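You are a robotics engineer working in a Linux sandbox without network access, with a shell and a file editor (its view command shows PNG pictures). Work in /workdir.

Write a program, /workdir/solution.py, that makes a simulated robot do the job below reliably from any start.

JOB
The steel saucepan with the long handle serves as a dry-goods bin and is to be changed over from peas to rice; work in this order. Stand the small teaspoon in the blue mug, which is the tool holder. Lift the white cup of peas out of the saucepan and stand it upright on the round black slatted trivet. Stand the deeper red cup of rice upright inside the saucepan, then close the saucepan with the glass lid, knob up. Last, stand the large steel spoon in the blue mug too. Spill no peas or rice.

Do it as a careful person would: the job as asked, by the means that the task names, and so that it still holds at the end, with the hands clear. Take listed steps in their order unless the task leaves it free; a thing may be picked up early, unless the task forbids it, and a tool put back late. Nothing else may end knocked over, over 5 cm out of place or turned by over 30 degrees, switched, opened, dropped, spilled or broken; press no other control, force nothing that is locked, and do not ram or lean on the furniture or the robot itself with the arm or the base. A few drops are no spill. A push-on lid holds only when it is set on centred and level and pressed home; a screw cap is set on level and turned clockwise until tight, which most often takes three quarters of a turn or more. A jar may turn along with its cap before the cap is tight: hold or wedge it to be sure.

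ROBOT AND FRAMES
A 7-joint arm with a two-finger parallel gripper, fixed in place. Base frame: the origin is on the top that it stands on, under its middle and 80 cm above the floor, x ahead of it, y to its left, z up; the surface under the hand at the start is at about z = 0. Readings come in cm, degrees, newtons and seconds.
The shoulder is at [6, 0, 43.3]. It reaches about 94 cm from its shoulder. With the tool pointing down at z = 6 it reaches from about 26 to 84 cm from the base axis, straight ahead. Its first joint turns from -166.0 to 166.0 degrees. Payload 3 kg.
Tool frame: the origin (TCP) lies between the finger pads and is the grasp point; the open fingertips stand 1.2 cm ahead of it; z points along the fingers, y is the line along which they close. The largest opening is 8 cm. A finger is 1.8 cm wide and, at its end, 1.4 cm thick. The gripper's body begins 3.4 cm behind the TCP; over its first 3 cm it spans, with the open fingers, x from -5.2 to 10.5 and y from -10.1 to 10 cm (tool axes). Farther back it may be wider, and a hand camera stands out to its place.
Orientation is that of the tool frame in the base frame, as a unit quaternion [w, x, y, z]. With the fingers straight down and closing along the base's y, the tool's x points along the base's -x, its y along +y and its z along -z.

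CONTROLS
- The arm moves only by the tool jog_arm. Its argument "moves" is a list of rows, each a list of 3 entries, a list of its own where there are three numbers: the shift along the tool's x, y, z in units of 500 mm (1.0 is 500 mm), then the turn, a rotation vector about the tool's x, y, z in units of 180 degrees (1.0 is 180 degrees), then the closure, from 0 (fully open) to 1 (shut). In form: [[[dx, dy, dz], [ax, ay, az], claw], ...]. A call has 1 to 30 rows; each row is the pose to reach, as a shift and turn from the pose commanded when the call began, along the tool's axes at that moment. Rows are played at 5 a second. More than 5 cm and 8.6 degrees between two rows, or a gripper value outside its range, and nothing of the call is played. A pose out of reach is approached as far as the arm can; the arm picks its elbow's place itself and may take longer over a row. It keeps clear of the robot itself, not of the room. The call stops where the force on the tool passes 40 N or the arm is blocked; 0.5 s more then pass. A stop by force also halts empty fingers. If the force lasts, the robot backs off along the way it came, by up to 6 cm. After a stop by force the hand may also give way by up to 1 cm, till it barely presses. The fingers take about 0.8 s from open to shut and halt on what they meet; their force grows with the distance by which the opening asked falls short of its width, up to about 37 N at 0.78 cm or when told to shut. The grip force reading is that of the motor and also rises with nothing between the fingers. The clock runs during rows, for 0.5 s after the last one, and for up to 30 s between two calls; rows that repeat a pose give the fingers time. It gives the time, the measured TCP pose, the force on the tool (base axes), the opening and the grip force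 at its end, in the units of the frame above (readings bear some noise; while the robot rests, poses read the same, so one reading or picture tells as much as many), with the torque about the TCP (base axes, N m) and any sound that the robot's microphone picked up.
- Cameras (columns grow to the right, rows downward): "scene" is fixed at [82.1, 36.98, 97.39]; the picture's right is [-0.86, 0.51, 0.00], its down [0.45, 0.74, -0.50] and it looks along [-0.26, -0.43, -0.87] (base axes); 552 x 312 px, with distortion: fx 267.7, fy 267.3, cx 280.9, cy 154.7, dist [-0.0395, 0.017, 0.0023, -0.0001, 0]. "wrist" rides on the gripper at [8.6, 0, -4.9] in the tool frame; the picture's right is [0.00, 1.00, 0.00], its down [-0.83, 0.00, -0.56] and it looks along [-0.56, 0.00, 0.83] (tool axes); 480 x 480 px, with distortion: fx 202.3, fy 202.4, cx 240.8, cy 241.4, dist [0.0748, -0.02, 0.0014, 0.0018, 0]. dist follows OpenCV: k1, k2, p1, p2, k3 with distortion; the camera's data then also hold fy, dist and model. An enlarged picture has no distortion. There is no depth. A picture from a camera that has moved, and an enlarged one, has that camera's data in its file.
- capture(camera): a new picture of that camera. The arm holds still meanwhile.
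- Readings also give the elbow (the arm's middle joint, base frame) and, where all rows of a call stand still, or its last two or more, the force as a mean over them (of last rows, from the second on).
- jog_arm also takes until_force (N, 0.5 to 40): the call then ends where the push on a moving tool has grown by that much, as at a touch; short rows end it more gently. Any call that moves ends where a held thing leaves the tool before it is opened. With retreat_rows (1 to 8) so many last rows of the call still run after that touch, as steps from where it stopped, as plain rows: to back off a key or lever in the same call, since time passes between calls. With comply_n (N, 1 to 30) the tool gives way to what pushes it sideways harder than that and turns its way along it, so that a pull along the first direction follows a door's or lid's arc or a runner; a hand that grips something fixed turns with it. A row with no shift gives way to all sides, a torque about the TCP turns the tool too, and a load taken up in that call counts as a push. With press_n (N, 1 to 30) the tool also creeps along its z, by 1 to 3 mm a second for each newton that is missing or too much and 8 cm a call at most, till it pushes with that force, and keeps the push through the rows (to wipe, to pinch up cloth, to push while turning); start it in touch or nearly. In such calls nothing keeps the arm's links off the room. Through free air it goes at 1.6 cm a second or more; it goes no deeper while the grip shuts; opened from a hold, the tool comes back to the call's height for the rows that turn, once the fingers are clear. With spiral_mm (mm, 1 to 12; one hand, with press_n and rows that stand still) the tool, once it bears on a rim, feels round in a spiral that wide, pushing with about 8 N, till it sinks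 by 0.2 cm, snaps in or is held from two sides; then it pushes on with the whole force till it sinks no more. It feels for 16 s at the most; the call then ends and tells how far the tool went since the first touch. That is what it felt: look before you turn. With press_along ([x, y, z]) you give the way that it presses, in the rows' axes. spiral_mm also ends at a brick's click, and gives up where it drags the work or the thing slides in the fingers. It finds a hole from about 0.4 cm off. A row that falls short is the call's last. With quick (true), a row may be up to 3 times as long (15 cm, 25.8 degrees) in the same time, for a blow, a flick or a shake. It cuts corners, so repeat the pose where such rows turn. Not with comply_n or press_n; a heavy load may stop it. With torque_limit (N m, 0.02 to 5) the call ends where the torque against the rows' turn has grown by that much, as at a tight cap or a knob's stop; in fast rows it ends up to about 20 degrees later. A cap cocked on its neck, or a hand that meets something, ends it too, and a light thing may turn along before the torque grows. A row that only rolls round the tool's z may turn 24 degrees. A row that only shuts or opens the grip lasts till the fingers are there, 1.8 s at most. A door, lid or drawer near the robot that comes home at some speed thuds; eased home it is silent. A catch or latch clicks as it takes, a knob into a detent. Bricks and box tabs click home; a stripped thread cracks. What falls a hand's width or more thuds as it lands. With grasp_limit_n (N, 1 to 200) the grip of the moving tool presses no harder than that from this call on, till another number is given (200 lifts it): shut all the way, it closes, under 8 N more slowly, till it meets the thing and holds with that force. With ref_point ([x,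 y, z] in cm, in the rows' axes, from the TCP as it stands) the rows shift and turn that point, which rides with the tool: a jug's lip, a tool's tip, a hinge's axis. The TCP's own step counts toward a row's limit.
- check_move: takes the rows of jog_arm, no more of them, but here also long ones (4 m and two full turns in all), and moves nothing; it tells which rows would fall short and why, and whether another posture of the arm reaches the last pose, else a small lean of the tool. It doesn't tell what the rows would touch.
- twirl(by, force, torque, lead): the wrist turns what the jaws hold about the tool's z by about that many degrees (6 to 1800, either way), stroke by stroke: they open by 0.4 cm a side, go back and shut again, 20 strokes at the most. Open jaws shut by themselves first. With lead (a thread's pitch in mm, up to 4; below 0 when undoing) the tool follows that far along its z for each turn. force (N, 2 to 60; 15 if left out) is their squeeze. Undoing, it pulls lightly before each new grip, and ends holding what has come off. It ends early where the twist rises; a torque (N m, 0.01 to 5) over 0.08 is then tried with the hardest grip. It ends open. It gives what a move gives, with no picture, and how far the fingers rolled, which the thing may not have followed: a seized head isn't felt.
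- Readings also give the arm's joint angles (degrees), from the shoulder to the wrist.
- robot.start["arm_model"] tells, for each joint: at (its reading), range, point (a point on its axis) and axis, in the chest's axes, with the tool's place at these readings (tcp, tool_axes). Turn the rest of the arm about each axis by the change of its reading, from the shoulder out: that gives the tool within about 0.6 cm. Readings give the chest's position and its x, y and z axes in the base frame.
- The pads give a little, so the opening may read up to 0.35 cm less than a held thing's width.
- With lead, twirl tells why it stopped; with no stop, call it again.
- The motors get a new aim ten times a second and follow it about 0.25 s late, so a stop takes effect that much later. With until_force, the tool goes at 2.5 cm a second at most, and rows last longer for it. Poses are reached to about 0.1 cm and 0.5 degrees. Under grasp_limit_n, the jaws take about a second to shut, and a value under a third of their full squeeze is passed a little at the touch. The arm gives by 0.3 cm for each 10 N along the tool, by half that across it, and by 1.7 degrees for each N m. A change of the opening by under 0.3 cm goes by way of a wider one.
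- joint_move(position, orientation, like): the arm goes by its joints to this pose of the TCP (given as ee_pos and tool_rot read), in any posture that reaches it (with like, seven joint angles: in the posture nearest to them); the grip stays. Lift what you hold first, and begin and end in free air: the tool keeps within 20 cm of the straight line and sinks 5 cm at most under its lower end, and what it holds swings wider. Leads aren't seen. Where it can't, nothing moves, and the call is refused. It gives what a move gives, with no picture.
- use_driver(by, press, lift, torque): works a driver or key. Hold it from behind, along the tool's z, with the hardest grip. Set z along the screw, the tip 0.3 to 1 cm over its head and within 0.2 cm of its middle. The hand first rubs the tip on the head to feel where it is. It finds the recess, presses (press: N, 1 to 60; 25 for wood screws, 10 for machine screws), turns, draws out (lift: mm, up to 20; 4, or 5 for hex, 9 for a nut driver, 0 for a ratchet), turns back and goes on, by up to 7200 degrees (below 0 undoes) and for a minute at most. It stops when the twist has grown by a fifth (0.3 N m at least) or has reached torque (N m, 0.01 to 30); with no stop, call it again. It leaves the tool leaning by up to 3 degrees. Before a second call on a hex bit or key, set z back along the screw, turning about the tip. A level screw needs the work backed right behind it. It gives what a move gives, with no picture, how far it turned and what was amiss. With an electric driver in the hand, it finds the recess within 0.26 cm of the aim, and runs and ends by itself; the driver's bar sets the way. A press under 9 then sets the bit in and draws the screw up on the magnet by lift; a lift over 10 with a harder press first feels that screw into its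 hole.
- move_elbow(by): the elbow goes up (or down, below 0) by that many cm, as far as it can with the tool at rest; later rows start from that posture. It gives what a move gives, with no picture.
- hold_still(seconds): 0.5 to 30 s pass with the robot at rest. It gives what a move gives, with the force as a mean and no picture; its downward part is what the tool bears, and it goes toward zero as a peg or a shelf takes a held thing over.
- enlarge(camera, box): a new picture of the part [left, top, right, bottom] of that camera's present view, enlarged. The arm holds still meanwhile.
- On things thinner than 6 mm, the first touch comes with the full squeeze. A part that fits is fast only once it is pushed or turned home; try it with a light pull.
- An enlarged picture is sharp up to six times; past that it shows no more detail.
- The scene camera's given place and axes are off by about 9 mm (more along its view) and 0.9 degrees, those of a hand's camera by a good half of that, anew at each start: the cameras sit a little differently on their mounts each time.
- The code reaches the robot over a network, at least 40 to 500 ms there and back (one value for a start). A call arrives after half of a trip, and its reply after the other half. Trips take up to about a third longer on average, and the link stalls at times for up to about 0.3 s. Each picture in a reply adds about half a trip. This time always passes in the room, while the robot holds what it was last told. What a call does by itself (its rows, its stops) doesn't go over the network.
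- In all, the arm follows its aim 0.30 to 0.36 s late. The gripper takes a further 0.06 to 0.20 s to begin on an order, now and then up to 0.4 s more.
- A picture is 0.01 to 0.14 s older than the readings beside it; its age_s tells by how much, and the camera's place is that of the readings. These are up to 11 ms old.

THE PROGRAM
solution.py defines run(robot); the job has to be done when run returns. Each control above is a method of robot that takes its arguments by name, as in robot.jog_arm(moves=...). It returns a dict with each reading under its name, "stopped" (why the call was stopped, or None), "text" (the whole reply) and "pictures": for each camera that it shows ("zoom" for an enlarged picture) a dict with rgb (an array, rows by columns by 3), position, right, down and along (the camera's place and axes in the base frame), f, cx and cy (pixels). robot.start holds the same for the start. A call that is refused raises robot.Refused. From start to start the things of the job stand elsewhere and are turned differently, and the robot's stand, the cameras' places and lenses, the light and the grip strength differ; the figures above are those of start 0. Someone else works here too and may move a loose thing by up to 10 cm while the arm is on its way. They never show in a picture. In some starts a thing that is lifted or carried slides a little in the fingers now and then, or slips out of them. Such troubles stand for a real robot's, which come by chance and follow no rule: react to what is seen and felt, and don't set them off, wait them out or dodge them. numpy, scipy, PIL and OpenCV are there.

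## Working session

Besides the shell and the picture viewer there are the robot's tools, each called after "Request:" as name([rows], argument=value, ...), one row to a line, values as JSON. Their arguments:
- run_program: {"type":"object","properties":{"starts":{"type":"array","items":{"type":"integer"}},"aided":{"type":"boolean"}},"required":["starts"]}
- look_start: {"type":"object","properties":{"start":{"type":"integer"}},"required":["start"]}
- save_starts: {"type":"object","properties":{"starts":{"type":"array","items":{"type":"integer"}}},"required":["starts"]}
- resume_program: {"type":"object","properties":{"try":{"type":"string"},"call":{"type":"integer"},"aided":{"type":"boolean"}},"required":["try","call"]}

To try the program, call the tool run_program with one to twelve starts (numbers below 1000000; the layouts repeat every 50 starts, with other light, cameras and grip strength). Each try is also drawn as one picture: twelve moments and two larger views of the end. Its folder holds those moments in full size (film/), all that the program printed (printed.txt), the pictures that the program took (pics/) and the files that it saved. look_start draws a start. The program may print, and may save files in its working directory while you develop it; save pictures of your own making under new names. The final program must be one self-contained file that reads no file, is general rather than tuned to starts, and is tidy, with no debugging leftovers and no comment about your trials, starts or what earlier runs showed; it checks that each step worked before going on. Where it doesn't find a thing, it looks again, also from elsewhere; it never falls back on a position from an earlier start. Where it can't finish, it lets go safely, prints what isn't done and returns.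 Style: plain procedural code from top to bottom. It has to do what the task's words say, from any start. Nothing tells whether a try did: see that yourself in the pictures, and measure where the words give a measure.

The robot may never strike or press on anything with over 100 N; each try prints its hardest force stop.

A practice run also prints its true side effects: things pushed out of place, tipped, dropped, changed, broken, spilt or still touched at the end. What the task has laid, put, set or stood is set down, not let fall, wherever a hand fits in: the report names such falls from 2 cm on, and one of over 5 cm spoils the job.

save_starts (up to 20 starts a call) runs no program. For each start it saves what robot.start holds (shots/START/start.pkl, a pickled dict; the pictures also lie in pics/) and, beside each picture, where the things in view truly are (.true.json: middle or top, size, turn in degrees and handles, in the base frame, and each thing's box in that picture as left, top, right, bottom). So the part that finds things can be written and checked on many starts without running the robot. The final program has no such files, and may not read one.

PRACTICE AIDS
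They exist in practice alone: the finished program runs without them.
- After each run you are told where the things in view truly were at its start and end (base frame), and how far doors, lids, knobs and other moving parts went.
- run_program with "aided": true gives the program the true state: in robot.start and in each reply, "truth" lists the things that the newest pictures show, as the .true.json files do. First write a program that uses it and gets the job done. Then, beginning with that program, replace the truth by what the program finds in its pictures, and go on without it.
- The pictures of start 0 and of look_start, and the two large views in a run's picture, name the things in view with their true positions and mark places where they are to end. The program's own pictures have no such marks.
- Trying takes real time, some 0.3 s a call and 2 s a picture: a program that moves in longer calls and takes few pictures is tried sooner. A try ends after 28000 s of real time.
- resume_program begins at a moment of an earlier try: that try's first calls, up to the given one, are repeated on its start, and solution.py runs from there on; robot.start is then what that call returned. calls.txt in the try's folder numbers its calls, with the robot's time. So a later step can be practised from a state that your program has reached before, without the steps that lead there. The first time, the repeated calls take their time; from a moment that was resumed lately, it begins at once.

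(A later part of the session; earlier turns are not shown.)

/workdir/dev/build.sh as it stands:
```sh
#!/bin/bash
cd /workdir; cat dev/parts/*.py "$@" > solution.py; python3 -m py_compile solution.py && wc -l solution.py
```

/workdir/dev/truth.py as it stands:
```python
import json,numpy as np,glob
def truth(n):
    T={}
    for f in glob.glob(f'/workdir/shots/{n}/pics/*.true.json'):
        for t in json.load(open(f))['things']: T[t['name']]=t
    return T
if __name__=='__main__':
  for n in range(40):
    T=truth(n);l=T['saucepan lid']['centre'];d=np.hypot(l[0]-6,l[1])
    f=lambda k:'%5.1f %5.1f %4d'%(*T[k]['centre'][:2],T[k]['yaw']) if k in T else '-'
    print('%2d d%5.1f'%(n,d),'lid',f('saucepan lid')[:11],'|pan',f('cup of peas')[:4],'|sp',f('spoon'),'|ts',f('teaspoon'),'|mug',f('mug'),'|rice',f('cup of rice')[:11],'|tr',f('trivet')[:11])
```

Request:
run_program(starts=[40,41,42,43,44,45,46,47,48,49], aided=false)

```text
start 40: the program ran to its end; ended at 1372 s after 664 calls; force stops 0; side effects: none; picture: runs/080_start40/film.png
truly, at the start (base frame, cm): teaspoon middle [79.0, 3.0, 0.7], turned 180.0 degrees; mug middle [85.0, -22.8, 4.8], turned -90.0 degrees; cup of peas middle [67.0, -19.0, 4.3], turned 180.0 degrees; trivet middle [34.1, -5.8, 0.9], turned 10.0 degrees; cup of rice middle [51.2, -19.1, 4.3], turned -7.0 degrees; saucepan middle [67.0, -27.4, 4.9], turned -90.0 degrees; saucepan lid middle [113.7, 1.7, 2.9], turned 42.0 degrees; spoon middle [53.6, 6.4, 0.9], turned -86.0 degrees
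truly, at the end (base frame, cm): teaspoon middle [82.3, -20.2, 7.5], turned -16.0 degrees; mug middle [85.0, -22.8, 4.8], turned -90.0 degrees; cup of peas middle [34.3, -5.8, 5.6], turned 150.0 degrees; trivet middle [34.1, -5.8, 0.9], turned 10.0 degrees; cup of rice middle [67.0, -19.1, 4.8], turned -8.0 degrees; saucepan middle [67.0, -27.3, 4.9], turned -90.0 degrees; saucepan lid middle [66.9, -19.1, 12.0], turned 83.0 degrees; spoon middle [82.6, -20.4, 9.7], turned -14.0 degrees; garlic bulb middle [98.0, -21.0, 4.4], turned -160.0 degrees; mortar middle [85.0, -38.0, 4.3], turned 180.0 degrees; carrot middle [108.0, -31.0, 3.4], turned -172.0 degrees; wooden board middle [108.0, -25.0, 0.9], turned -178.0 degrees; peeled quail egg middle [98.8, -43.3, 1.7], turned 0.0 degrees; steel bowl middle [75.0, -52.0, 4.3], turned 180.0 degrees; peeled quail egg middle [98.8, -46.8, 1.7], turned -17.0 degrees; peeled quail egg middle [103.2, -43.3, 1.7], turned -162.0 degrees
truly, parts that move: left burner knob turns from 0 (shut) to 160 (open) degrees: 0 at the start, 0 to 0 on the way, 0 at the end; left pot cupboard door turns from 0 (shut) to 108 (open) degrees: 0 at the start, 0 to 0 on the way, 0 at the end

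start 41: the program ran to its end; ended at 1688 s after 772 calls; force stops 0; side effects: none; picture: runs/080_start41/film.png
truly, at the start (base frame, cm): teaspoon middle [79.0, 3.0, 0.7], turned 180.0 degrees; mug middle [85.0, -22.8, 4.8], turned -90.0 degrees; cup of peas middle [67.0, -19.0, 4.3], turned 180.0 degrees; trivet middle [31.7, -7.2, 0.9], turned 20.0 degrees; cup of rice middle [51.0, -13.0, 4.3], turned 180.0 degrees; saucepan middle [67.0, -27.4, 4.9], turned -90.0 degrees; saucepan lid middle [115.9, -0.2, 2.9], turned -9.0 degrees; spoon middle [74.3, -3.3, 0.9], turned -8.0 degrees; aluminium pot middle [25.0, -41.5, 18.4], turned 180.0 degrees; quail egg middle [26.8, -45.9, 20.0], turned 25.0 degrees; left burner knob middle [25.0, -18.9, 5.1], turned to 0.0 degrees (shut 0.0, open 160.0); quail egg middle [24.6, -44.6, 19.0], turned -111.0 degrees; skimmer middle [16.3, -38.5, 24.2], turned 149.0 degrees; quail egg middle [22.8, -46.3, 20.3], turned -171.0 degrees; pan support middle [23.7, -41.5, 11.0], turned 180.0 degrees
truly, at the end (base frame, cm): teaspoon middle [82.2, -20.5, 7.5], turned -18.0 degrees; mug middle [85.0, -22.8, 4.8], turned -90.0 degrees; cup of peas middle [31.6, -7.1, 5.6], turned 118.0 degrees; trivet middle [31.7, -7.2, 0.9], turned 20.0 degrees; cup of rice middle [66.9, -19.0, 4.8], turned 179.0 degrees; saucepan middle [67.0, -27.4, 4.9], turned -90.0 degrees; saucepan lid middle [66.9, -19.3, 12.0], turned -6.0 degrees; spoon middle [82.6, -20.4, 9.7], turned -15.0 degrees; garlic bulb middle [98.0, -21.0, 4.4], turned -160.0 degrees; mortar middle [85.0, -38.0, 4.3], turned 180.0 degrees; carrot middle [108.0, -31.0, 3.4], turned -172.0 degrees; wooden board middle [108.0, -25.0, 0.9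], turned -178.0 degrees; peeled quail egg middle [98.8, -43.3, 1.7], turned 0.0 degrees; steel bowl middle [75.0, -52.0, 4.3], turned 180.0 degrees; peeled quail egg middle [98.8, -46.8, 1.7], turned -17.0 degrees; peeled quail egg middle [103.2, -43.3, 1.7], turned -162.0 degrees
truly, parts that move: left burner knob turns from 0 (shut) to 160 (open) degrees: 0 at the start, 0 to 0 on the way, 0 at the end; left pot cupboard door turns from 0 (shut) to 108 (open) degrees: 0 at the start, 0 to 0 on the way, 0 at the end; right pot cupboard door turns from 0 (shut) to 108 (open) degrees: 0 at the start, 0 to 0 on the way, 0 at the end; top counter unit drawer slides from 0 (shut) to 475 (open) mm: 0 at the start, 0 to 0 on the way, 0 at the end; second counter unit drawer slides from 0 (shut) to 475 (open) mm: 0 at the start, 0 to 0 on the way, 0 at the end
Trouble: the teaspoon has moved.

start 42: the program ran to its end; ended at 498 s after 242 calls; force stops 0; side effects: none; picture: runs/080_start42/film.png
truly, at the start (base frame, cm): teaspoon middle [53.3, 11.7, 0.7], turned 8.0 degrees; mug middle [67.8, -16.3, 4.8], turned 69.0 degrees; cup of peas middle [52.0, -19.0, 4.3], turned 180.0 degrees; trivet middle [29.2, 0.2, 0.9], turned 79.0 degrees; cup of rice middle [35.9, -23.2, 4.3], turned 85.0 degrees; saucepan middle [52.0, -27.3, 4.9], turned -90.0 degrees; saucepan lid middle [79.0, 2.8, 2.9], turned 100.0 degrees; spoon middle [51.7, -3.7, 0.9], turned 7.0 degrees; quail egg middle [14.7, -42.7, 18.5], turned -31.0 degrees; quail egg middle [13.9, -46.0, 18.0], turned -51.0 degrees; quail egg middle [11.8, -45.9, 20.0], turned 25.0 degrees; quail egg middle [12.2, -40.8, 18.1], turned -32.0 degrees; aluminium pot middle [10.0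, -41.5, 18.4], turned 180.0 degrees; quail egg middle [9.6, -44.5, 19.0], turned -111.0 degrees; quail egg middle [9.4, -41.9, 17.7], turned 29.0 degrees; quail egg middle [7.8, -46.3, 20.3], turned -171.0 degrees
truly, at the end (base frame, cm): teaspoon middle [64.6, -17.2, 7.4], turned -17.0 degrees; mug middle [67.8, -16.3, 4.8], turned 69.0 degrees; trivet middle [29.2, 0.2, 0.9], turned 79.0 degrees; cup of rice middle [51.9, -19.3, 4.8], turned -48.0 degrees; saucepan middle [52.0, -27.3, 4.9], turned -90.0 degrees; saucepan lid middle [52.1, -19.0, 12.0], turned 98.0 degrees; spoon middle [65.1, -16.6, 9.4], turned -18.0 degrees; garlic bulb middle [83.0, -21.0, 4.4], turned -160.0 degrees; mortar middle [70.0, -38.0, 4.3], turned 180.0 degrees; carrot middle [93.0, -31.0, 3.4], turned -172.0 degrees; wooden board middle [93.0, -25.0, 0.9], turned -178.0 degrees; peeled quail egg middle [83.8, -43.3, 1.7], turned 0.0 degrees; steel bowl middle [60.0, -52.0, 4.3], turned 180.0 degrees
truly, parts that move: left burner knob turns from 0 (shut) to 160 (open) degrees: 0 at the start, 0 to 0 on the way, 0 at the end
Trouble: the fingers have lost the large spoon.

start 43: the program ran to its end; ended at 487 s after 298 calls; force stops 0; side effects: none; picture: runs/080_start43/film.png
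truly, at the start (base frame, cm): teaspoon middle [69.0, 3.0, 0.7], turned 180.0 degrees; mug middle [75.0, -22.8, 4.8], turned -90.0 degrees; cup of peas middle [57.0, -19.0, 4.3], turned 180.0 degrees; trivet middle [29.7, 0.6, 0.9], turned -135.0 degrees; cup of rice middle [39.8, -24.1, 4.3], turned 154.0 degrees; saucepan middle [57.0, -27.3, 4.9], turned -90.0 degrees; saucepan lid middle [96.3, 2.8, 2.9], turned 97.0 degrees; spoon middle [55.5, -6.4, 0.9], turned -179.0 degrees
truly, at the end (base frame, cm): teaspoon middle [73.3, -20.7, 6.6], turned -18.0 degrees; mug middle [75.0, -22.8, 4.8], turned -90.0 degrees; cup of peas middle [29.8, 0.5, 5.6], turned 90.0 degrees; trivet middle [29.7, 0.6, 0.9], turned -135.0 degrees; cup of rice middle [57.1, -19.1, 4.8], turned 168.0 degrees; saucepan middle [57.0, -27.3, 4.9], turned -90.0 degrees; saucepan lid middle [57.1, -19.1, 12.0], turned 100.0 degrees; spoon middle [72.8, -20.3, 8.7], turned -17.0 degrees; garlic bulb middle [88.0, -21.0, 4.4], turned -160.0 degrees; mortar middle [75.0, -38.0, 4.3], turned 180.0 degrees; carrot middle [98.0, -31.0, 3.4], turned -172.0 degrees; wooden board middle [98.0, -25.0, 0.9], turned -178.0 degrees; peeled quail egg middle [88.8, -43.3, 1.7], turned 0.0 degrees; steel bowl middle [65.0, -52.0, 4.3], turned 180.0 degrees; peeled quail egg middle [88.8, -46.8, 1.7], turned -17.0 degrees; peeled quail egg middle [93.2, -43.3, 1.7], turned -162.0 degrees
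truly, parts that move: left pot cupboard door turns from 0 (shut) to 108 (open) degrees: 0 at the start, 0 to 0 on the way, 0 at the end; right pot cupboard door turns from 0 (shut) to 108 (open) degrees: 0 at the start, 0 to 0 on the way, 0 at the end; left burner knob turns from 0 (shut) to 160 (open) degrees: 0 at the start, 0 to 0 on the way, 0 at the end
Trouble: the fingers have lost the teaspoon.
Trouble: the hand finds no way to the teaspoon.

start 44: the program ran to its end; ended at 376 s after 230 calls; force stops 0; side effects: none; picture: runs/080_start44/film.png
truly, at the start (base frame, cm): teaspoon middle [69.1, 8.9, 0.7], turned 32.0 degrees; mug middle [80.0, -22.8, 4.8], turned -90.0 degrees; cup of peas middle [62.0, -19.0, 4.3], turned 180.0 degrees; trivet middle [34.6, 4.1, 0.9], turned -12.0 degrees; cup of rice middle [46.0, -13.0, 4.3], turned 180.0 degrees; saucepan middle [62.0, -27.3, 4.9], turned -90.0 degrees; saucepan lid middle [88.6, -0.5, 2.9], turned 173.0 degrees; spoon middle [64.7, -0.1, 0.9], turned 180.0 degrees
truly, at the end (base frame, cm): teaspoon middle [77.3, -20.4, 7.4], turned -16.0 degrees; mug middle [80.0, -22.8, 4.8], turned -90.0 degrees; trivet middle [34.6, 4.1, 0.9], turned -12.0 degrees; cup of rice middle [62.0, -19.1, 4.8], turned 180.0 degrees; saucepan middle [62.0, -27.3, 4.9], turned -90.0 degrees; saucepan lid middle [61.8, -19.2, 12.0], turned 174.0 degrees; spoon middle [77.6, -20.3, 9.6], turned -16.0 degrees; garlic bulb middle [93.0, -21.0, 4.4], turned -160.0 degrees; mortar middle [80.0, -38.0, 4.3], turned 180.0 degrees; carrot middle [103.0, -31.0, 3.4], turned -172.0 degrees; wooden board middle [103.0, -25.0, 0.9], turned -178.0 degrees; peeled quail egg middle [93.8, -43.3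, 1.7], turned 0.0 degrees; steel bowl middle [70.0, -52.0, 4.3], turned 180.0 degrees; peeled quail egg middle [93.8, -46.8, 1.7], turned -17.0 degrees; peeled quail egg middle [98.2, -43.3, 1.7], turned -162.0 degrees; yellow dish middle [96.0, -45.0, 1.5], turned 180.0 degrees
truly, parts that move: left burner knob turns from 0 (shut) to 160 (open) degrees: 0 at the start, 0 to 0 on the way, 0 at the end
Trouble: the lid has moved.

start 45: the program ran to its end; ended at 400 s after 218 calls; force stops 0; side effects: none; picture: runs/080_start45/film.png
truly, at the start (base frame, cm): teaspoon middle [64.7, 8.7, 0.7], turned 40.0 degrees; mug middle [68.7, -16.7, 4.8], turned 6.0 degrees; cup of peas middle [52.0, -19.0, 4.3], turned 180.0 degrees; trivet middle [29.9, 6.3, 0.9], turned 169.0 degrees; cup of rice middle [35.3, -28.1, 4.3], turned 74.0 degrees; saucepan middle [52.0, -27.3, 4.9], turned -90.0 degrees; saucepan lid middle [83.7, 4.0, 2.9], turned 105.0 degrees; spoon middle [51.7, 4.9, 0.9], turned 94.0 degrees; quail egg middle [11.8, -45.9, 20.0], turned 25.0 degrees; aluminium pot middle [10.0, -41.5, 18.4], turned -180.0 degrees; quail egg middle [9.6, -44.5, 19.0], turned -111.0 degrees; quail egg middle [7.9, -46.3, 20.3], turned -171.0 degrees; quail egg middle [7.1, -44.4, 18.3], turned 93.0 degrees; pestle middle [40.0, -55.0, 1.9], turned -180.0 degrees; burner cap middle [10.0, -41.5, 10.8], turned 180.0 degrees; pan support middle [8.7, -41.5, 11.0], turned 180.0 degrees
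truly, at the end (base frame, cm): teaspoon middle [64.7, -15.7, 7.2], turned -31.0 degrees; mug middle [68.7, -16.7, 4.8], turned 6.0 degrees; cup of peas middle [30.0, 6.2, 5.6], turned 28.0 degrees; trivet middle [29.9, 6.3, 0.9], turned 169.0 degrees; cup of rice middle [52.0, -19.0, 4.8], turned 105.0 degrees; saucepan middle [52.0, -27.3, 4.9], turned -90.0 degrees; saucepan lid middle [52.1, -19.1, 12.0], turned 105.0 degrees; spoon middle [64.7, -15.8, 9.3], turned -18.0 degrees; garlic bulb middle [83.0, -21.0, 4.4], turned -160.0 degrees; mortar middle [70.0, -38.0, 4.3], turned 180.0 degrees; carrot middle [93.0, -31.0, 3.4], turned -172.0 degrees; wooden board middle [93.0, -25.0, 0.9], turned -178.0 degrees; peeled quail egg middle [83.8, -43.3, 1.7], turned 0.0 degrees; steel bowl middle [60.0, -52.0, 4.3], turned 180.0 degrees
truly, parts that move: right pot cupboard door turns from 0 (shut) to 108 (open) degrees: 0 at the start, 0 to 0 on the way, 0 at the end; left pot cupboard door turns from 0 (shut) to 108 (open) degrees: 0 at the start, 0 to 0 on the way, 0 at the end; left burner knob turns from 0 (shut) to 160 (open) degrees: 0 at the start, 0 to 0 on the way, 0 at the end
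Trouble: the fingers have lost the large spoon.

start 46: the program ran to its end; ended at 369 s after 211 calls; force stops 0; side effects: none; picture: runs/080_start46/film.png
truly, at the start (base frame, cm): teaspoon middle [68.7, 8.0, 0.7], turned 25.0 degrees; mug middle [73.1, -15.7, 4.8], turned 93.0 degrees; cup of peas middle [57.0, -19.0, 4.3], turned 180.0 degrees; trivet middle [27.9, -4.3, 0.9], turned -151.0 degrees; cup of rice middle [41.5, -29.5, 4.3], turned -8.0 degrees; saucepan middle [57.0, -27.3, 4.9], turned -90.0 degrees; saucepan lid middle [91.2, 5.0, 2.9], turned 25.0 degrees; spoon middle [59.7, -0.1, 0.9], turned 180.0 degrees; left burner knob middle [15.0, -18.9, 5.1], turned to 0.0 degrees (shut 0.0, open 160.0)
truly, at the end (base frame, cm): teaspoon middle [70.5, -16.9, 7.4], turned -15.0 degrees; mug middle [73.1, -15.7, 4.8], turned 93.0 degrees; cup of peas middle [27.9, -4.2, 5.6], turned 15.0 degrees; trivet middle [27.9, -4.3, 0.9], turned -151.0 degrees; cup of rice middle [57.1, -19.0, 4.8], turned 9.0 degrees; saucepan middle [57.0, -27.3, 4.9], turned -90.0 degrees; saucepan lid middle [56.9, -19.3, 12.0], turned 12.0 degrees; spoon middle [70.9, -16.9, 9.6], turned -14.0 degrees; garlic bulb middle [88.0, -21.0, 4.4], turned -160.0 degrees; mortar middle [75.0, -38.0, 4.3], turned 180.0 degrees; carrot middle [98.0, -31.0, 3.4], turned -172.0 degrees; wooden board middle [98.0, -25.0, 0.9], turned -178.0 degrees; peeled quail egg middle [88.8, -43.3, 1.7], turned 0.0 degrees; steel bowl middle [65.0, -52.0, 4.3], turned 180.0 degrees; peeled quail egg middle [88.8, -46.8, 1.7], turned -17.0 degrees; peeled quail egg middle [93.2, -43.3, 1.7], turned -162.0 degrees
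truly, parts that move: left burner knob turns from 0 (shut) to 160 (open) degrees: 0 at the start, 0 to 0 on the way, 0 at the end; right pot cupboard door turns from 0 (shut) to 108 (open) degrees: 0 at the start, 0 to 0 on the way, 0 at the end; top counter unit drawer slides from 0 (shut) to 475 (open) mm: 0 at the start, 0 to 0 on the way, 0 at the end; left pot cupboard door turns from 0 (shut) to 108 (open) degrees: 0 at the start, 0 to 0 on the way, 0 at the end

start 47: the program ran to its end; ended at 362 s after 209 calls; force stops 1, the hardest at 40 N; side effects: none; picture: runs/080_start47/film.png
truly, at the start (base frame, cm): teaspoon middle [56.2, -2.6, 0.7], turned 140.0 degrees; mug middle [65.0, -22.8, 4.8], turned -90.0 degrees; cup of peas middle [47.0, -19.0, 4.3], turned 180.0 degrees; trivet middle [32.3, 5.3, 0.9], turned 2.0 degrees; cup of rice middle [29.8, -20.1, 4.3], turned 87.0 degrees; saucepan middle [47.0, -27.3, 4.9], turned -90.0 degrees; saucepan lid middle [88.3, 2.8, 2.9], turned -146.0 degrees; spoon middle [62.2, 9.1, 0.9], turned -2.0 degrees; mortar middle [65.0, -38.0, 4.3], turned 180.0 degrees; quail egg middle [6.8, -45.9, 20.0], turned 25.0 degrees; aluminium pot middle [5.0, -41.5, 18.4], turned 180.0 degrees; steel bowl middle [55.0, -52.0, 4.3], turned 180.0 degrees; quail egg middle [4.6, -44.5, 19.0], turned -111.0 degrees; pestle middle [35.0, -55.0, 1.9], turned 180.0 degrees
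truly, at the end (base frame, cm): teaspoon middle [62.2, -20.1, 7.6], turned -20.0 degrees; mug middle [65.0, -22.8, 4.8], turned -90.0 degrees; cup of peas middle [32.5, 5.3, 5.6], turned 150.0 degrees; trivet middle [32.3, 5.3, 0.9], turned 2.0 degrees; cup of rice middle [47.0, -19.0, 4.8], turned 102.0 degrees; saucepan middle [47.0, -27.3, 4.9], turned -90.0 degrees; saucepan lid middle [46.9, -19.0, 12.0], turned -146.0 degrees; spoon middle [62.6, -19.3, 9.5], turned -35.0 degrees; garlic bulb middle [78.0, -21.0, 4.4], turned -160.0 degrees; mortar middle [65.0, -38.0, 4.3], turned 180.0 degrees; carrot middle [88.0, -31.0, 3.4], turned -172.0 degrees; wooden board middle [88.0, -25.0, 0.9], turned -178.0 degrees; peeled quail egg middle [78.8, -43.3, 1.7], turned 0.0 degrees; steel bowl middle [55.0, -52.0, 4.3], turned 180.0 degrees; peeled quail egg middle [83.2, -43.3, 1.7], turned -162.0 degrees; peeled quail egg middle [78.8, -46.7, 1.7], turned -17.0 degrees
truly, parts that move: right pot cupboard door turns from 0 (shut) to 108 (open) degrees: 0 at the start, 0 to 0 on the way, 0 at the end; left pot cupboard door turns from 0 (shut) to 108 (open) degrees: 0 at the start, 0 to 0 on the way, 0 at the end; left burner knob turns from 0 (shut) to 160 (open) degrees: 0 at the start, 0 to 0 on the way, 0 at the end

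start 48: the program ran to its end; ended at 426 s after 234 calls; force stops 0; side effects: none; picture: runs/080_start48/film.png
truly, at the start (base frame, cm): teaspoon middle [64.0, 3.0, 0.7], turned -180.0 degrees; mug middle [68.9, -17.2, 4.8], turned 96.0 degrees; cup of peas middle [52.0, -19.0, 4.3], turned 180.0 degrees; trivet middle [24.9, 5.9, 0.9], turned 88.0 degrees; cup of rice middle [34.7, -30.4, 4.3], turned -158.0 degrees; saucepan middle [52.0, -27.3, 4.9], turned -90.0 degrees; saucepan lid middle [95.5, 6.9, 2.9], turned -90.0 degrees; spoon middle [54.7, 0.0, 0.9], turned -180.0 degrees; quail egg middle [14.7, -42.7, 18.5], turned -31.0 degrees; quail egg middle [11.8, -45.9, 20.0], turned 25.0 degrees; quail egg middle [14.0, -46.0, 18.0], turned -51.0 degrees; quail egg middle [12.2, -40.8, 18.1], turned -32.0 degrees; quail egg middle [9.6, -44.5, 19.0], turned -111.0 degrees; aluminium pot middle [10.0, -41.5, 18.4], turned -180.0 degrees; quail egg middle [7.9, -46.3, 20.3], turned -171.0 degrees; quail egg middle [9.4, -41.9, 17.7], turned 29.0 degrees
truly, at the end (base frame, cm): teaspoon middle [66.7, -17.7, 7.4], turned -33.0 degrees; mug middle [68.9, -17.2, 4.8], turned 96.0 degrees; cup of peas middle [26.0, 5.7, 5.6], turned 105.0 degrees; trivet middle [24.9, 5.9, 0.9], turned 88.0 degrees; cup of rice middle [51.9, -19.1, 4.8], turned -130.0 degrees; saucepan middle [52.0, -27.3, 4.9], turned -90.0 degrees; saucepan lid middle [51.9, -19.0, 12.0], turned -108.0 degrees; spoon middle [66.3, -18.3, 9.5], turned -16.0 degrees; garlic bulb middle [83.0, -21.0, 4.4], turned -160.0 degrees; mortar middle [70.0, -38.0, 4.3], turned 180.0 degrees; carrot middle [93.0, -31.0, 3.4], turned -172.0 degrees; wooden board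 middle [93.0, -25.0, 0.9], turned -178.0 degrees; peeled quail egg middle [83.8, -43.3, 1.7], turned 0.0 degrees; steel bowl middle [60.0, -52.0, 4.3], turned 180.0 degrees; peeled quail egg middle [83.8, -46.7, 1.7], turned -17.0 degrees; peeled quail egg middle [88.2, -43.3, 1.7], turned -162.0 degrees
truly, parts that move: left pot cupboard door turns from 0 (shut) to 108 (open) degrees: 0 at the start, 0 to 0 on the way, 0 at the end; right pot cupboard door turns from 0 (shut) to 108 (open) degrees: 0 at the start, 0 to 0 on the way, 0 at the end; left burner knob turns from 0 (shut) to 160 (open) degrees: 0 at the start, 0 to 0 on the way, 0 at the end
Trouble: the teaspoon has moved.

start 49: the program ran to its end; ended at 452 s after 258 calls; force stops 0; side effects: none; picture: runs/080_start49/film.png
truly, at the start (base frame, cm): teaspoon middle [90.8, 6.3, 0.7], turned 106.0 degrees; mug middle [92.9, -22.8, 4.8], turned 0.0 degrees; cup of peas middle [77.0, -19.0, 4.3], turned 180.0 degrees; trivet middle [46.8, -5.5, 0.9], turned 96.0 degrees; cup of rice middle [59.2, -27.6, 4.3], turned 82.0 degrees; saucepan middle [77.0, -27.4, 4.9], turned -90.0 degrees; saucepan lid middle [123.2, 5.0, 2.9], turned -53.0 degrees; spoon middle [83.0, -6.3, 0.9], turned 177.0 degrees; left burner knob middle [35.0, -19.0, 5.1], turned to 0.0 degrees (shut 0.0, open 160.0); skimmer middle [26.3, -38.5, 24.2], turned 149.0 degrees; aluminium pot middle [35.0, -41.5, 18.4], turned 180.0 degrees
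truly, at the end (base frame, cm): teaspoon middle [47.2, 4.1, 0.8], turned -1.0 degrees; mug middle [92.9, -22.8, 4.8], turned 0.0 degrees; cup of peas middle [77.0, -19.0, 4.3], turned 180.0 degrees; trivet middle [46.8, -5.5, 0.9], turned 96.0 degrees; cup of rice middle [59.2, -27.6, 4.3], turned 82.0 degrees; saucepan middle [77.0, -27.4, 4.9], turned -90.0 degrees; saucepan lid middle [123.2, 5.0, 2.9], turned -53.0 degrees; spoon middle [83.0, -6.3, 0.9], turned 177.0 degrees; garlic bulb middle [108.0, -21.0, 4.4], turned -160.0 degrees; mortar middle [95.0, -38.0, 4.3], turned 180.0 degrees
truly, parts that move: left burner knob turns from 0 (shut) to 160 (open) degrees: 0 at the start, 0 to 0 on the way, 0 at the end; right pot cupboard door turns from 0 (shut) to 108 (open) degrees: 0 at the start, 0 to 0 on the way, 0 at the end; left pot cupboard door turns from 0 (shut) to 108 (open) degrees: 0 at the start, 0 to 0 on the way, 0 at the end
Trouble: the hand finds no way to the mug.
Trouble: the fingers have lost the teaspoon.
Trouble: the hand finds no way to the teaspoon.
Trouble: the hand finds no way to the large spoon.
Trouble: the hand finds no way to the large spoon.
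Trouble: the hand finds no way to the large spoon.
Trouble: the hand finds no way to the large spoon.
Trouble: the hand finds no way to the large spoon.
Trouble: the hand finds no way to the large spoon.
Trouble: the hand finds no way to the large spoon.
Trouble: the hand finds no way to the large spoon.
Trouble: the hand finds no way to the large spoon.
Trouble: the hand finds no way to the large spoon.
Trouble: the hand finds no way to the large spoon.
Trouble: the hand finds no way to the large spoon.
Trouble: the hand finds no way to the large spoon.
Trouble: the hand finds no way to the large spoon.
Trouble: the hand finds no way to the large spoon.
Trouble: the hand finds no way to the large spoon.
Trouble: the hand finds no way to the large spoon.
Not done: teaspoon into the mug, pea cup onto the trivet, rice cup into the saucepan, lid onto the saucepan, large spoon into the mug.
```

```bash
cd /workdir; ls runs/080_start42/film runs/080_start44/film runs/080_start49/film; python3 -c "
import cv2,glob,numpy as np
rows=[]
for s in (42,44):
    f=sorted(glob.glob('runs/080_start%d/film/*.png'%s))
    ims=[cv2.imread(x) for x in f[-4:]]; print(ims[0].shape)
    rows.append(np.hstack([cv2.resize(i,(480,int(480*i.shape[0]/i.shape[1]))) for i in ims]))
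cv2.imwrite('/tmp/a.png',np.vstack(rows))"
```

```text
runs/080_start42/film:
00_0s.png
01_26s.png
02_50s.png
03_74s.png
04_98s.png
05_125s.png
06_162s.png
07_206s.png
08_262s.png
09_328s.png
10_407s.png
11_498s.png

runs/080_start44/film:
00_0s.png
01_20s.png
02_48s.png
03_65s.png
04_85s.png
05_116s.png
06_140s.png
07_182s.png
08_217s.png
09_257s.png
10_322s.png
11_376s.png

runs/080_start49/film:
00_0s.png
01_27s.png
02_52s.png
03_72s.png
04_95s.png
05_123s.png
06_156s.png
07_200s.png
08_251s.png
09_297s.png
10_376s.png
11_452s.png
(400, 640, 3)
(400, 640, 3)
```

View /workdir/runs/080_start42/film.png

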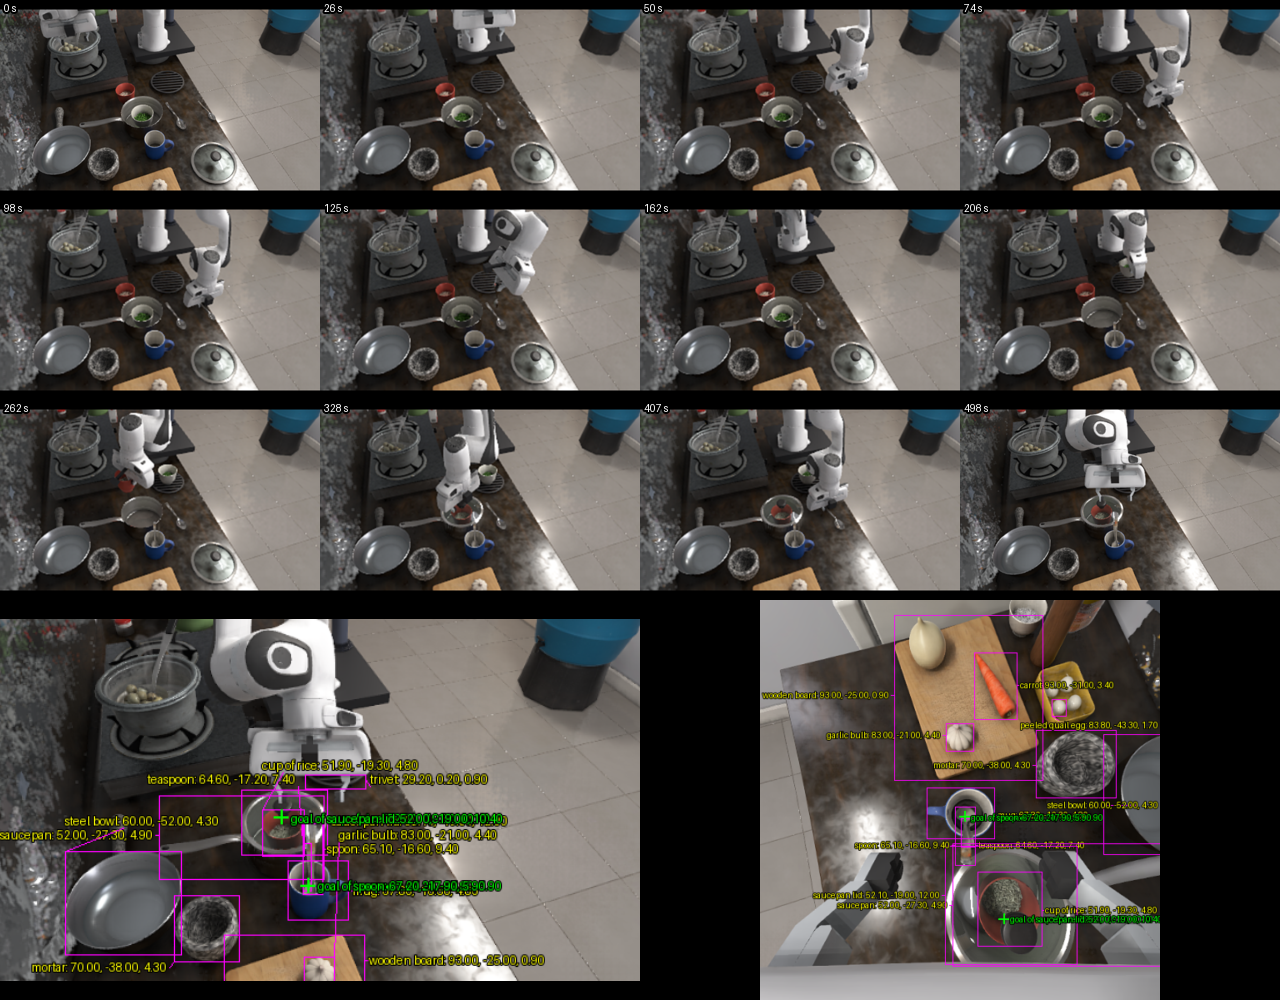

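View /workdir/runs/080_start44/film.png

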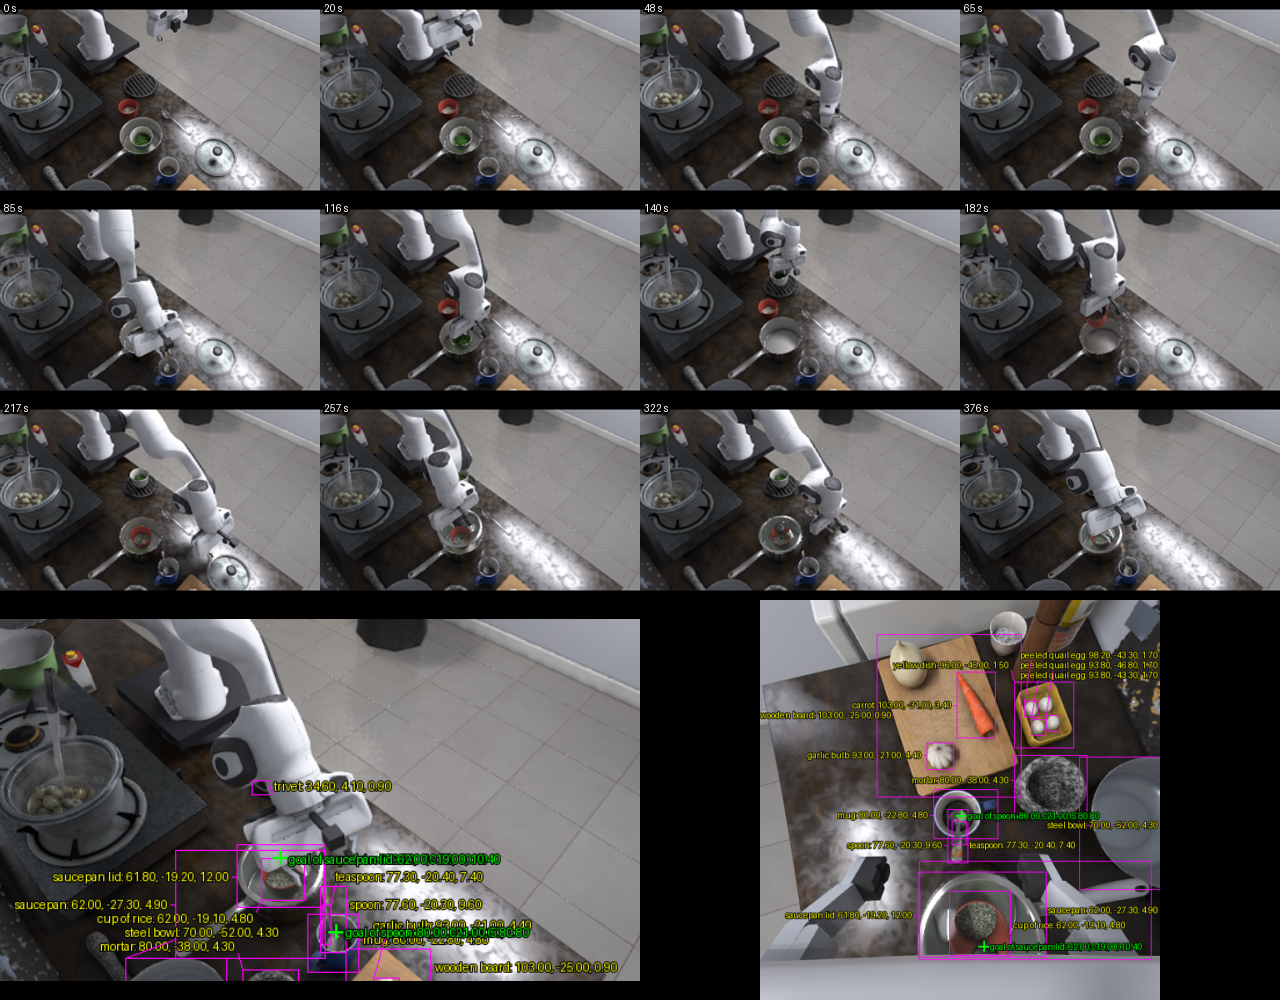

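View /workdir/runs/080_start49/film.png

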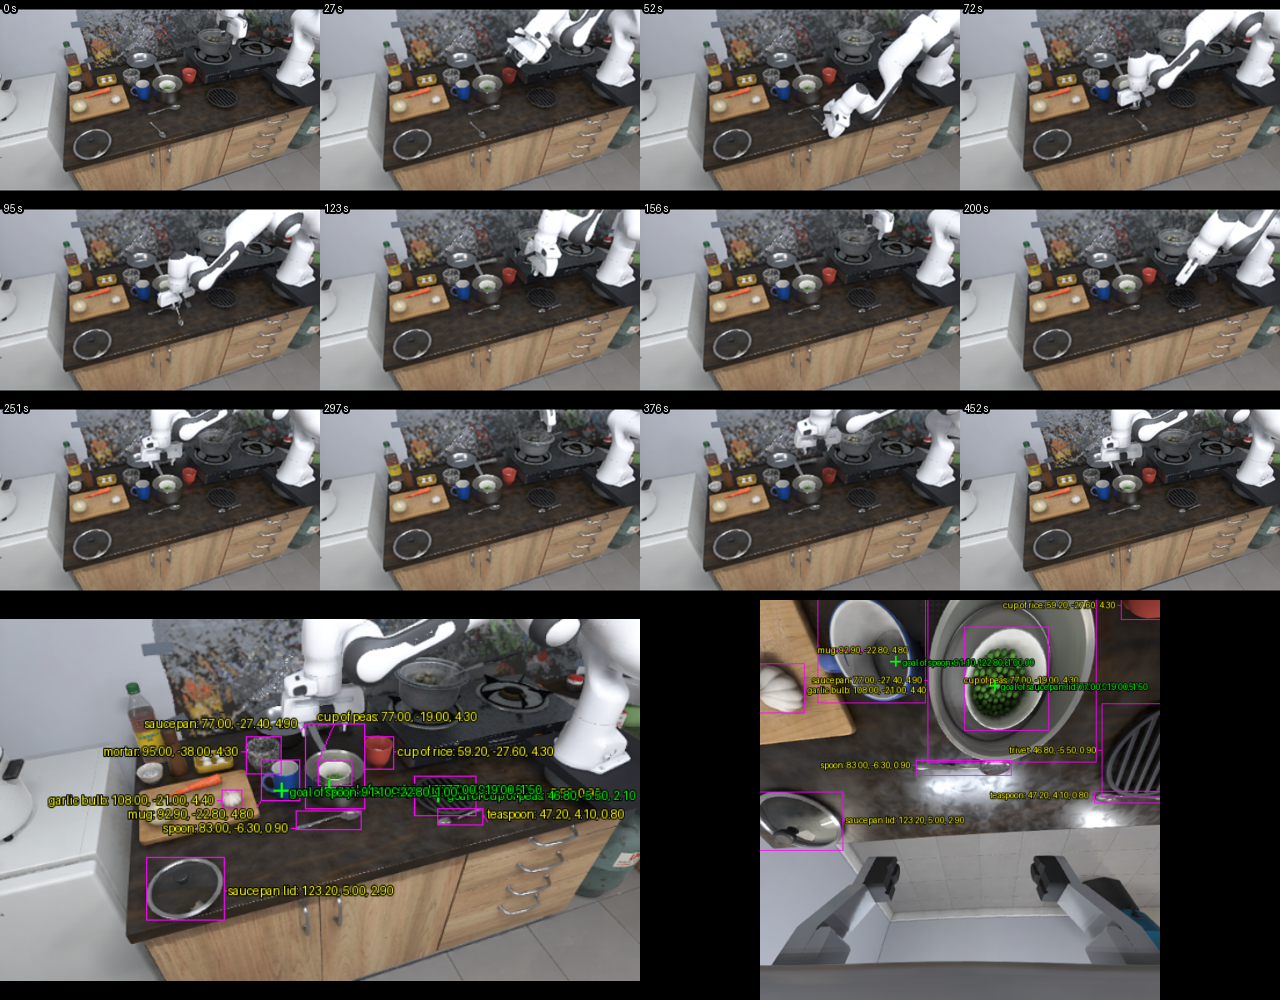

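```bash
cd /workdir; cp -r dev/parts dev/parts_080; cat dev/offline.py; dev/build.sh dev/log.py
```

```text
import sys; sys.path.insert(0,'/workdir'); sys.path.insert(0,'/workdir/dev')
import numpy as np, importlib.util
src=''.join(open(f).read() for f in sorted(__import__('glob').glob('/workdir/dev/%s/*.py'%__import__('os').environ.get('PARTS','parts'))))
M={}; exec(compile(src,'parts','exec'),M); globals().update({k:v for k,v in M.items() if not k.startswith('__')})
M['arm_can']=lambda job,stops: True
M['choose']=lambda job,plans: min(plans,key=lambda p:p[0])[1] if plans else None
from truth import truth
def make(n):
    T=truth(n); c=lambda k,z=0: np.r_[T[k]['centre'][:2],z,0.]
    S={}
    S['pea cup']=c('cup of peas',.5); S['saucepan']=c('cup of peas'); S['rice cup']=c('cup of rice'); S['lid']=c('saucepan lid'); S['trivet']=c('trivet')
    S['mug']=c('mug')-1.9*np.r_[unit(np.float64(T['mug']['yaw'])),0]
    for a,b in (('large spoon','spoon'),('teaspoon','teaspoon')): S[a]=np.r_[T[b]['centre'][:2],0,T[b]['yaw']]
    across=T['saucepan']['yaw']+180.
    job=SimpleNamespace(spots=S,in_mug=[],held=None,load=None,opening=8.,attempt=0,tool=pose([60,0,40],45),edge=np.r_[S['saucepan'][:3]+32.85*unit(np.float64(across)),across])
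    S['mug'][3]=T['mug']['yaw']; job.mugyaw=T['mug']['yaw']
    return job
def after_cups(job):
    S=job.spots; S.pop('teaspoon',0); job.in_mug=['teaspoon']
    S['pea cup']=np.r_[S['trivet'][:2],1.8,0]; S['rice cup']=np.r_[S['saucepan'][:2],.5,0]
def after_lid(job): job.spots['lid']=np.r_[job.spots['saucepan'][:2],9.1,0]
def way(job,name):
    if plan_pinch(job,name): return '.'
    return 'd' if plan_slide_to_pinch(job,name) else 'X'
1495 solution.py
```

Request:
run_program(starts=[49], aided=true)

```text
start 49: the program ran to its end; ended at 743 s after 439 calls; force stops 0; side effects: none; picture: runs/081_start49/film.png
truly, at the start (base frame, cm): teaspoon middle [90.8, 6.3, 0.7], turned 106.0 degrees; mug middle [92.9, -22.8, 4.8], turned 0.0 degrees; cup of peas middle [77.0, -19.0, 4.3], turned 180.0 degrees; trivet middle [46.8, -5.5, 0.9], turned 96.0 degrees; cup of rice middle [59.2, -27.6, 4.3], turned 82.0 degrees; saucepan middle [77.0, -27.4, 4.9], turned -90.0 degrees; saucepan lid middle [123.2, 5.0, 2.9], turned -53.0 degrees; spoon middle [83.0, -6.3, 0.9], turned 177.0 degrees; left burner knob middle [35.0, -19.0, 5.1], turned to 0.0 degrees (shut 0.0, open 160.0); skimmer middle [26.3, -38.5, 24.2], turned 149.0 degrees; aluminium pot middle [35.0, -41.5, 18.4], turned 180.0 degrees
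truly, at the end (base frame, cm): teaspoon middle [88.5, -22.2, 7.4], turned -16.0 degrees; mug middle [92.9, -22.8, 4.8], turned 0.0 degrees; cup of peas middle [46.8, -5.5, 5.6], turned -159.0 degrees; trivet middle [46.8, -5.5, 0.9], turned 96.0 degrees; cup of rice middle [76.9, -19.0, 4.8], turned 94.0 degrees; saucepan middle [77.0, -27.4, 4.9], turned -90.0 degrees; saucepan lid middle [123.2, 5.0, 2.9], turned -53.0 degrees; spoon middle [83.0, -6.1, 0.9], turned 177.0 degrees
truly, parts that move: left burner knob turns from 0 (shut) to 160 (open) degrees: 0 at the start, 0 to 0 on the way, 0 at the end; right pot cupboard door turns from 0 (shut) to 108 (open) degrees: 0 at the start, 0 to 0 on the way, 0 at the end; top counter unit drawer slides from 0 (shut) to 475 (open) mm: 0 at the start, 0 to 0 on the way, 0 at the end; second counter unit drawer slides from 0 (shut) to 475 (open) mm: 0 at the start, 0 to 0 on the way, 0 at the end
Trouble: the teaspoon has moved.
Trouble: the fingers have lost the teaspoon.
Trouble: the fingers have lost the teaspoon.
Trouble: the hand finds no way to the mug.
Trouble: the fingers have lost the teaspoon.
Trouble: the hand finds no way to the teaspoon.
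Trouble: the lid is out of reach, even with the large spoon.
Trouble: the lid is out of reach, even with the large spoon.
Trouble: the lid is out of reach, even with the large spoon.
Trouble: the lid is out of reach, even with the large spoon.
Trouble: the lid is out of reach, even with the large spoon.
Trouble: the lid is out of reach, even with the large spoon.
Trouble: the lid is out of reach, even with the large spoon.
Trouble: the lid is out of reach, even with the large spoon.
Trouble: the lid is out of reach, even with the large spoon.
Trouble: the lid is out of reach, even with the large spoon.
Trouble: the lid is out of reach, even with the large spoon.
Trouble: the lid is out of reach, even with the large spoon.
Trouble: the lid is out of reach, even with the large spoon.
Trouble: the lid is out of reach, even with the large spoon.
Trouble: the lid is out of reach, even with the large spoon.
Trouble: the lid is out of reach, even with the large spoon.
Trouble: the lid is out of reach, even with the large spoon.
Trouble: the lid is out of reach, even with the large spoon.
Trouble: the lid is out of reach, even with the large spoon.
Trouble: the lid is out of reach, even with the large spoon.
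Not done: lid onto the saucepan, large spoon into the mug.
```

Request:
save_starts(starts=[40,41,42,43,44,45,46,47,48,49])

```text
shots/40: start.pkl, pics/000_scene.true.json, pics/000_wrist.true.json
shots/41: start.pkl, pics/000_scene.true.json, pics/000_wrist.true.json
shots/42: start.pkl, pics/000_scene.true.json, pics/000_wrist.true.json
shots/43: start.pkl, pics/000_scene.true.json, pics/000_wrist.true.json
shots/44: start.pkl, pics/000_scene.true.json, pics/000_wrist.true.json
shots/45: start.pkl, pics/000_scene.true.json, pics/000_wrist.true.json
shots/46: start.pkl, pics/000_scene.true.json, pics/000_wrist.true.json
shots/47: start.pkl, pics/000_scene.true.json, pics/000_wrist.true.json
shots/48: start.pkl, pics/000_scene.true.json, pics/000_wrist.true.json
shots/49: start.pkl, pics/000_scene.true.json, pics/000_wrist.true.json
```

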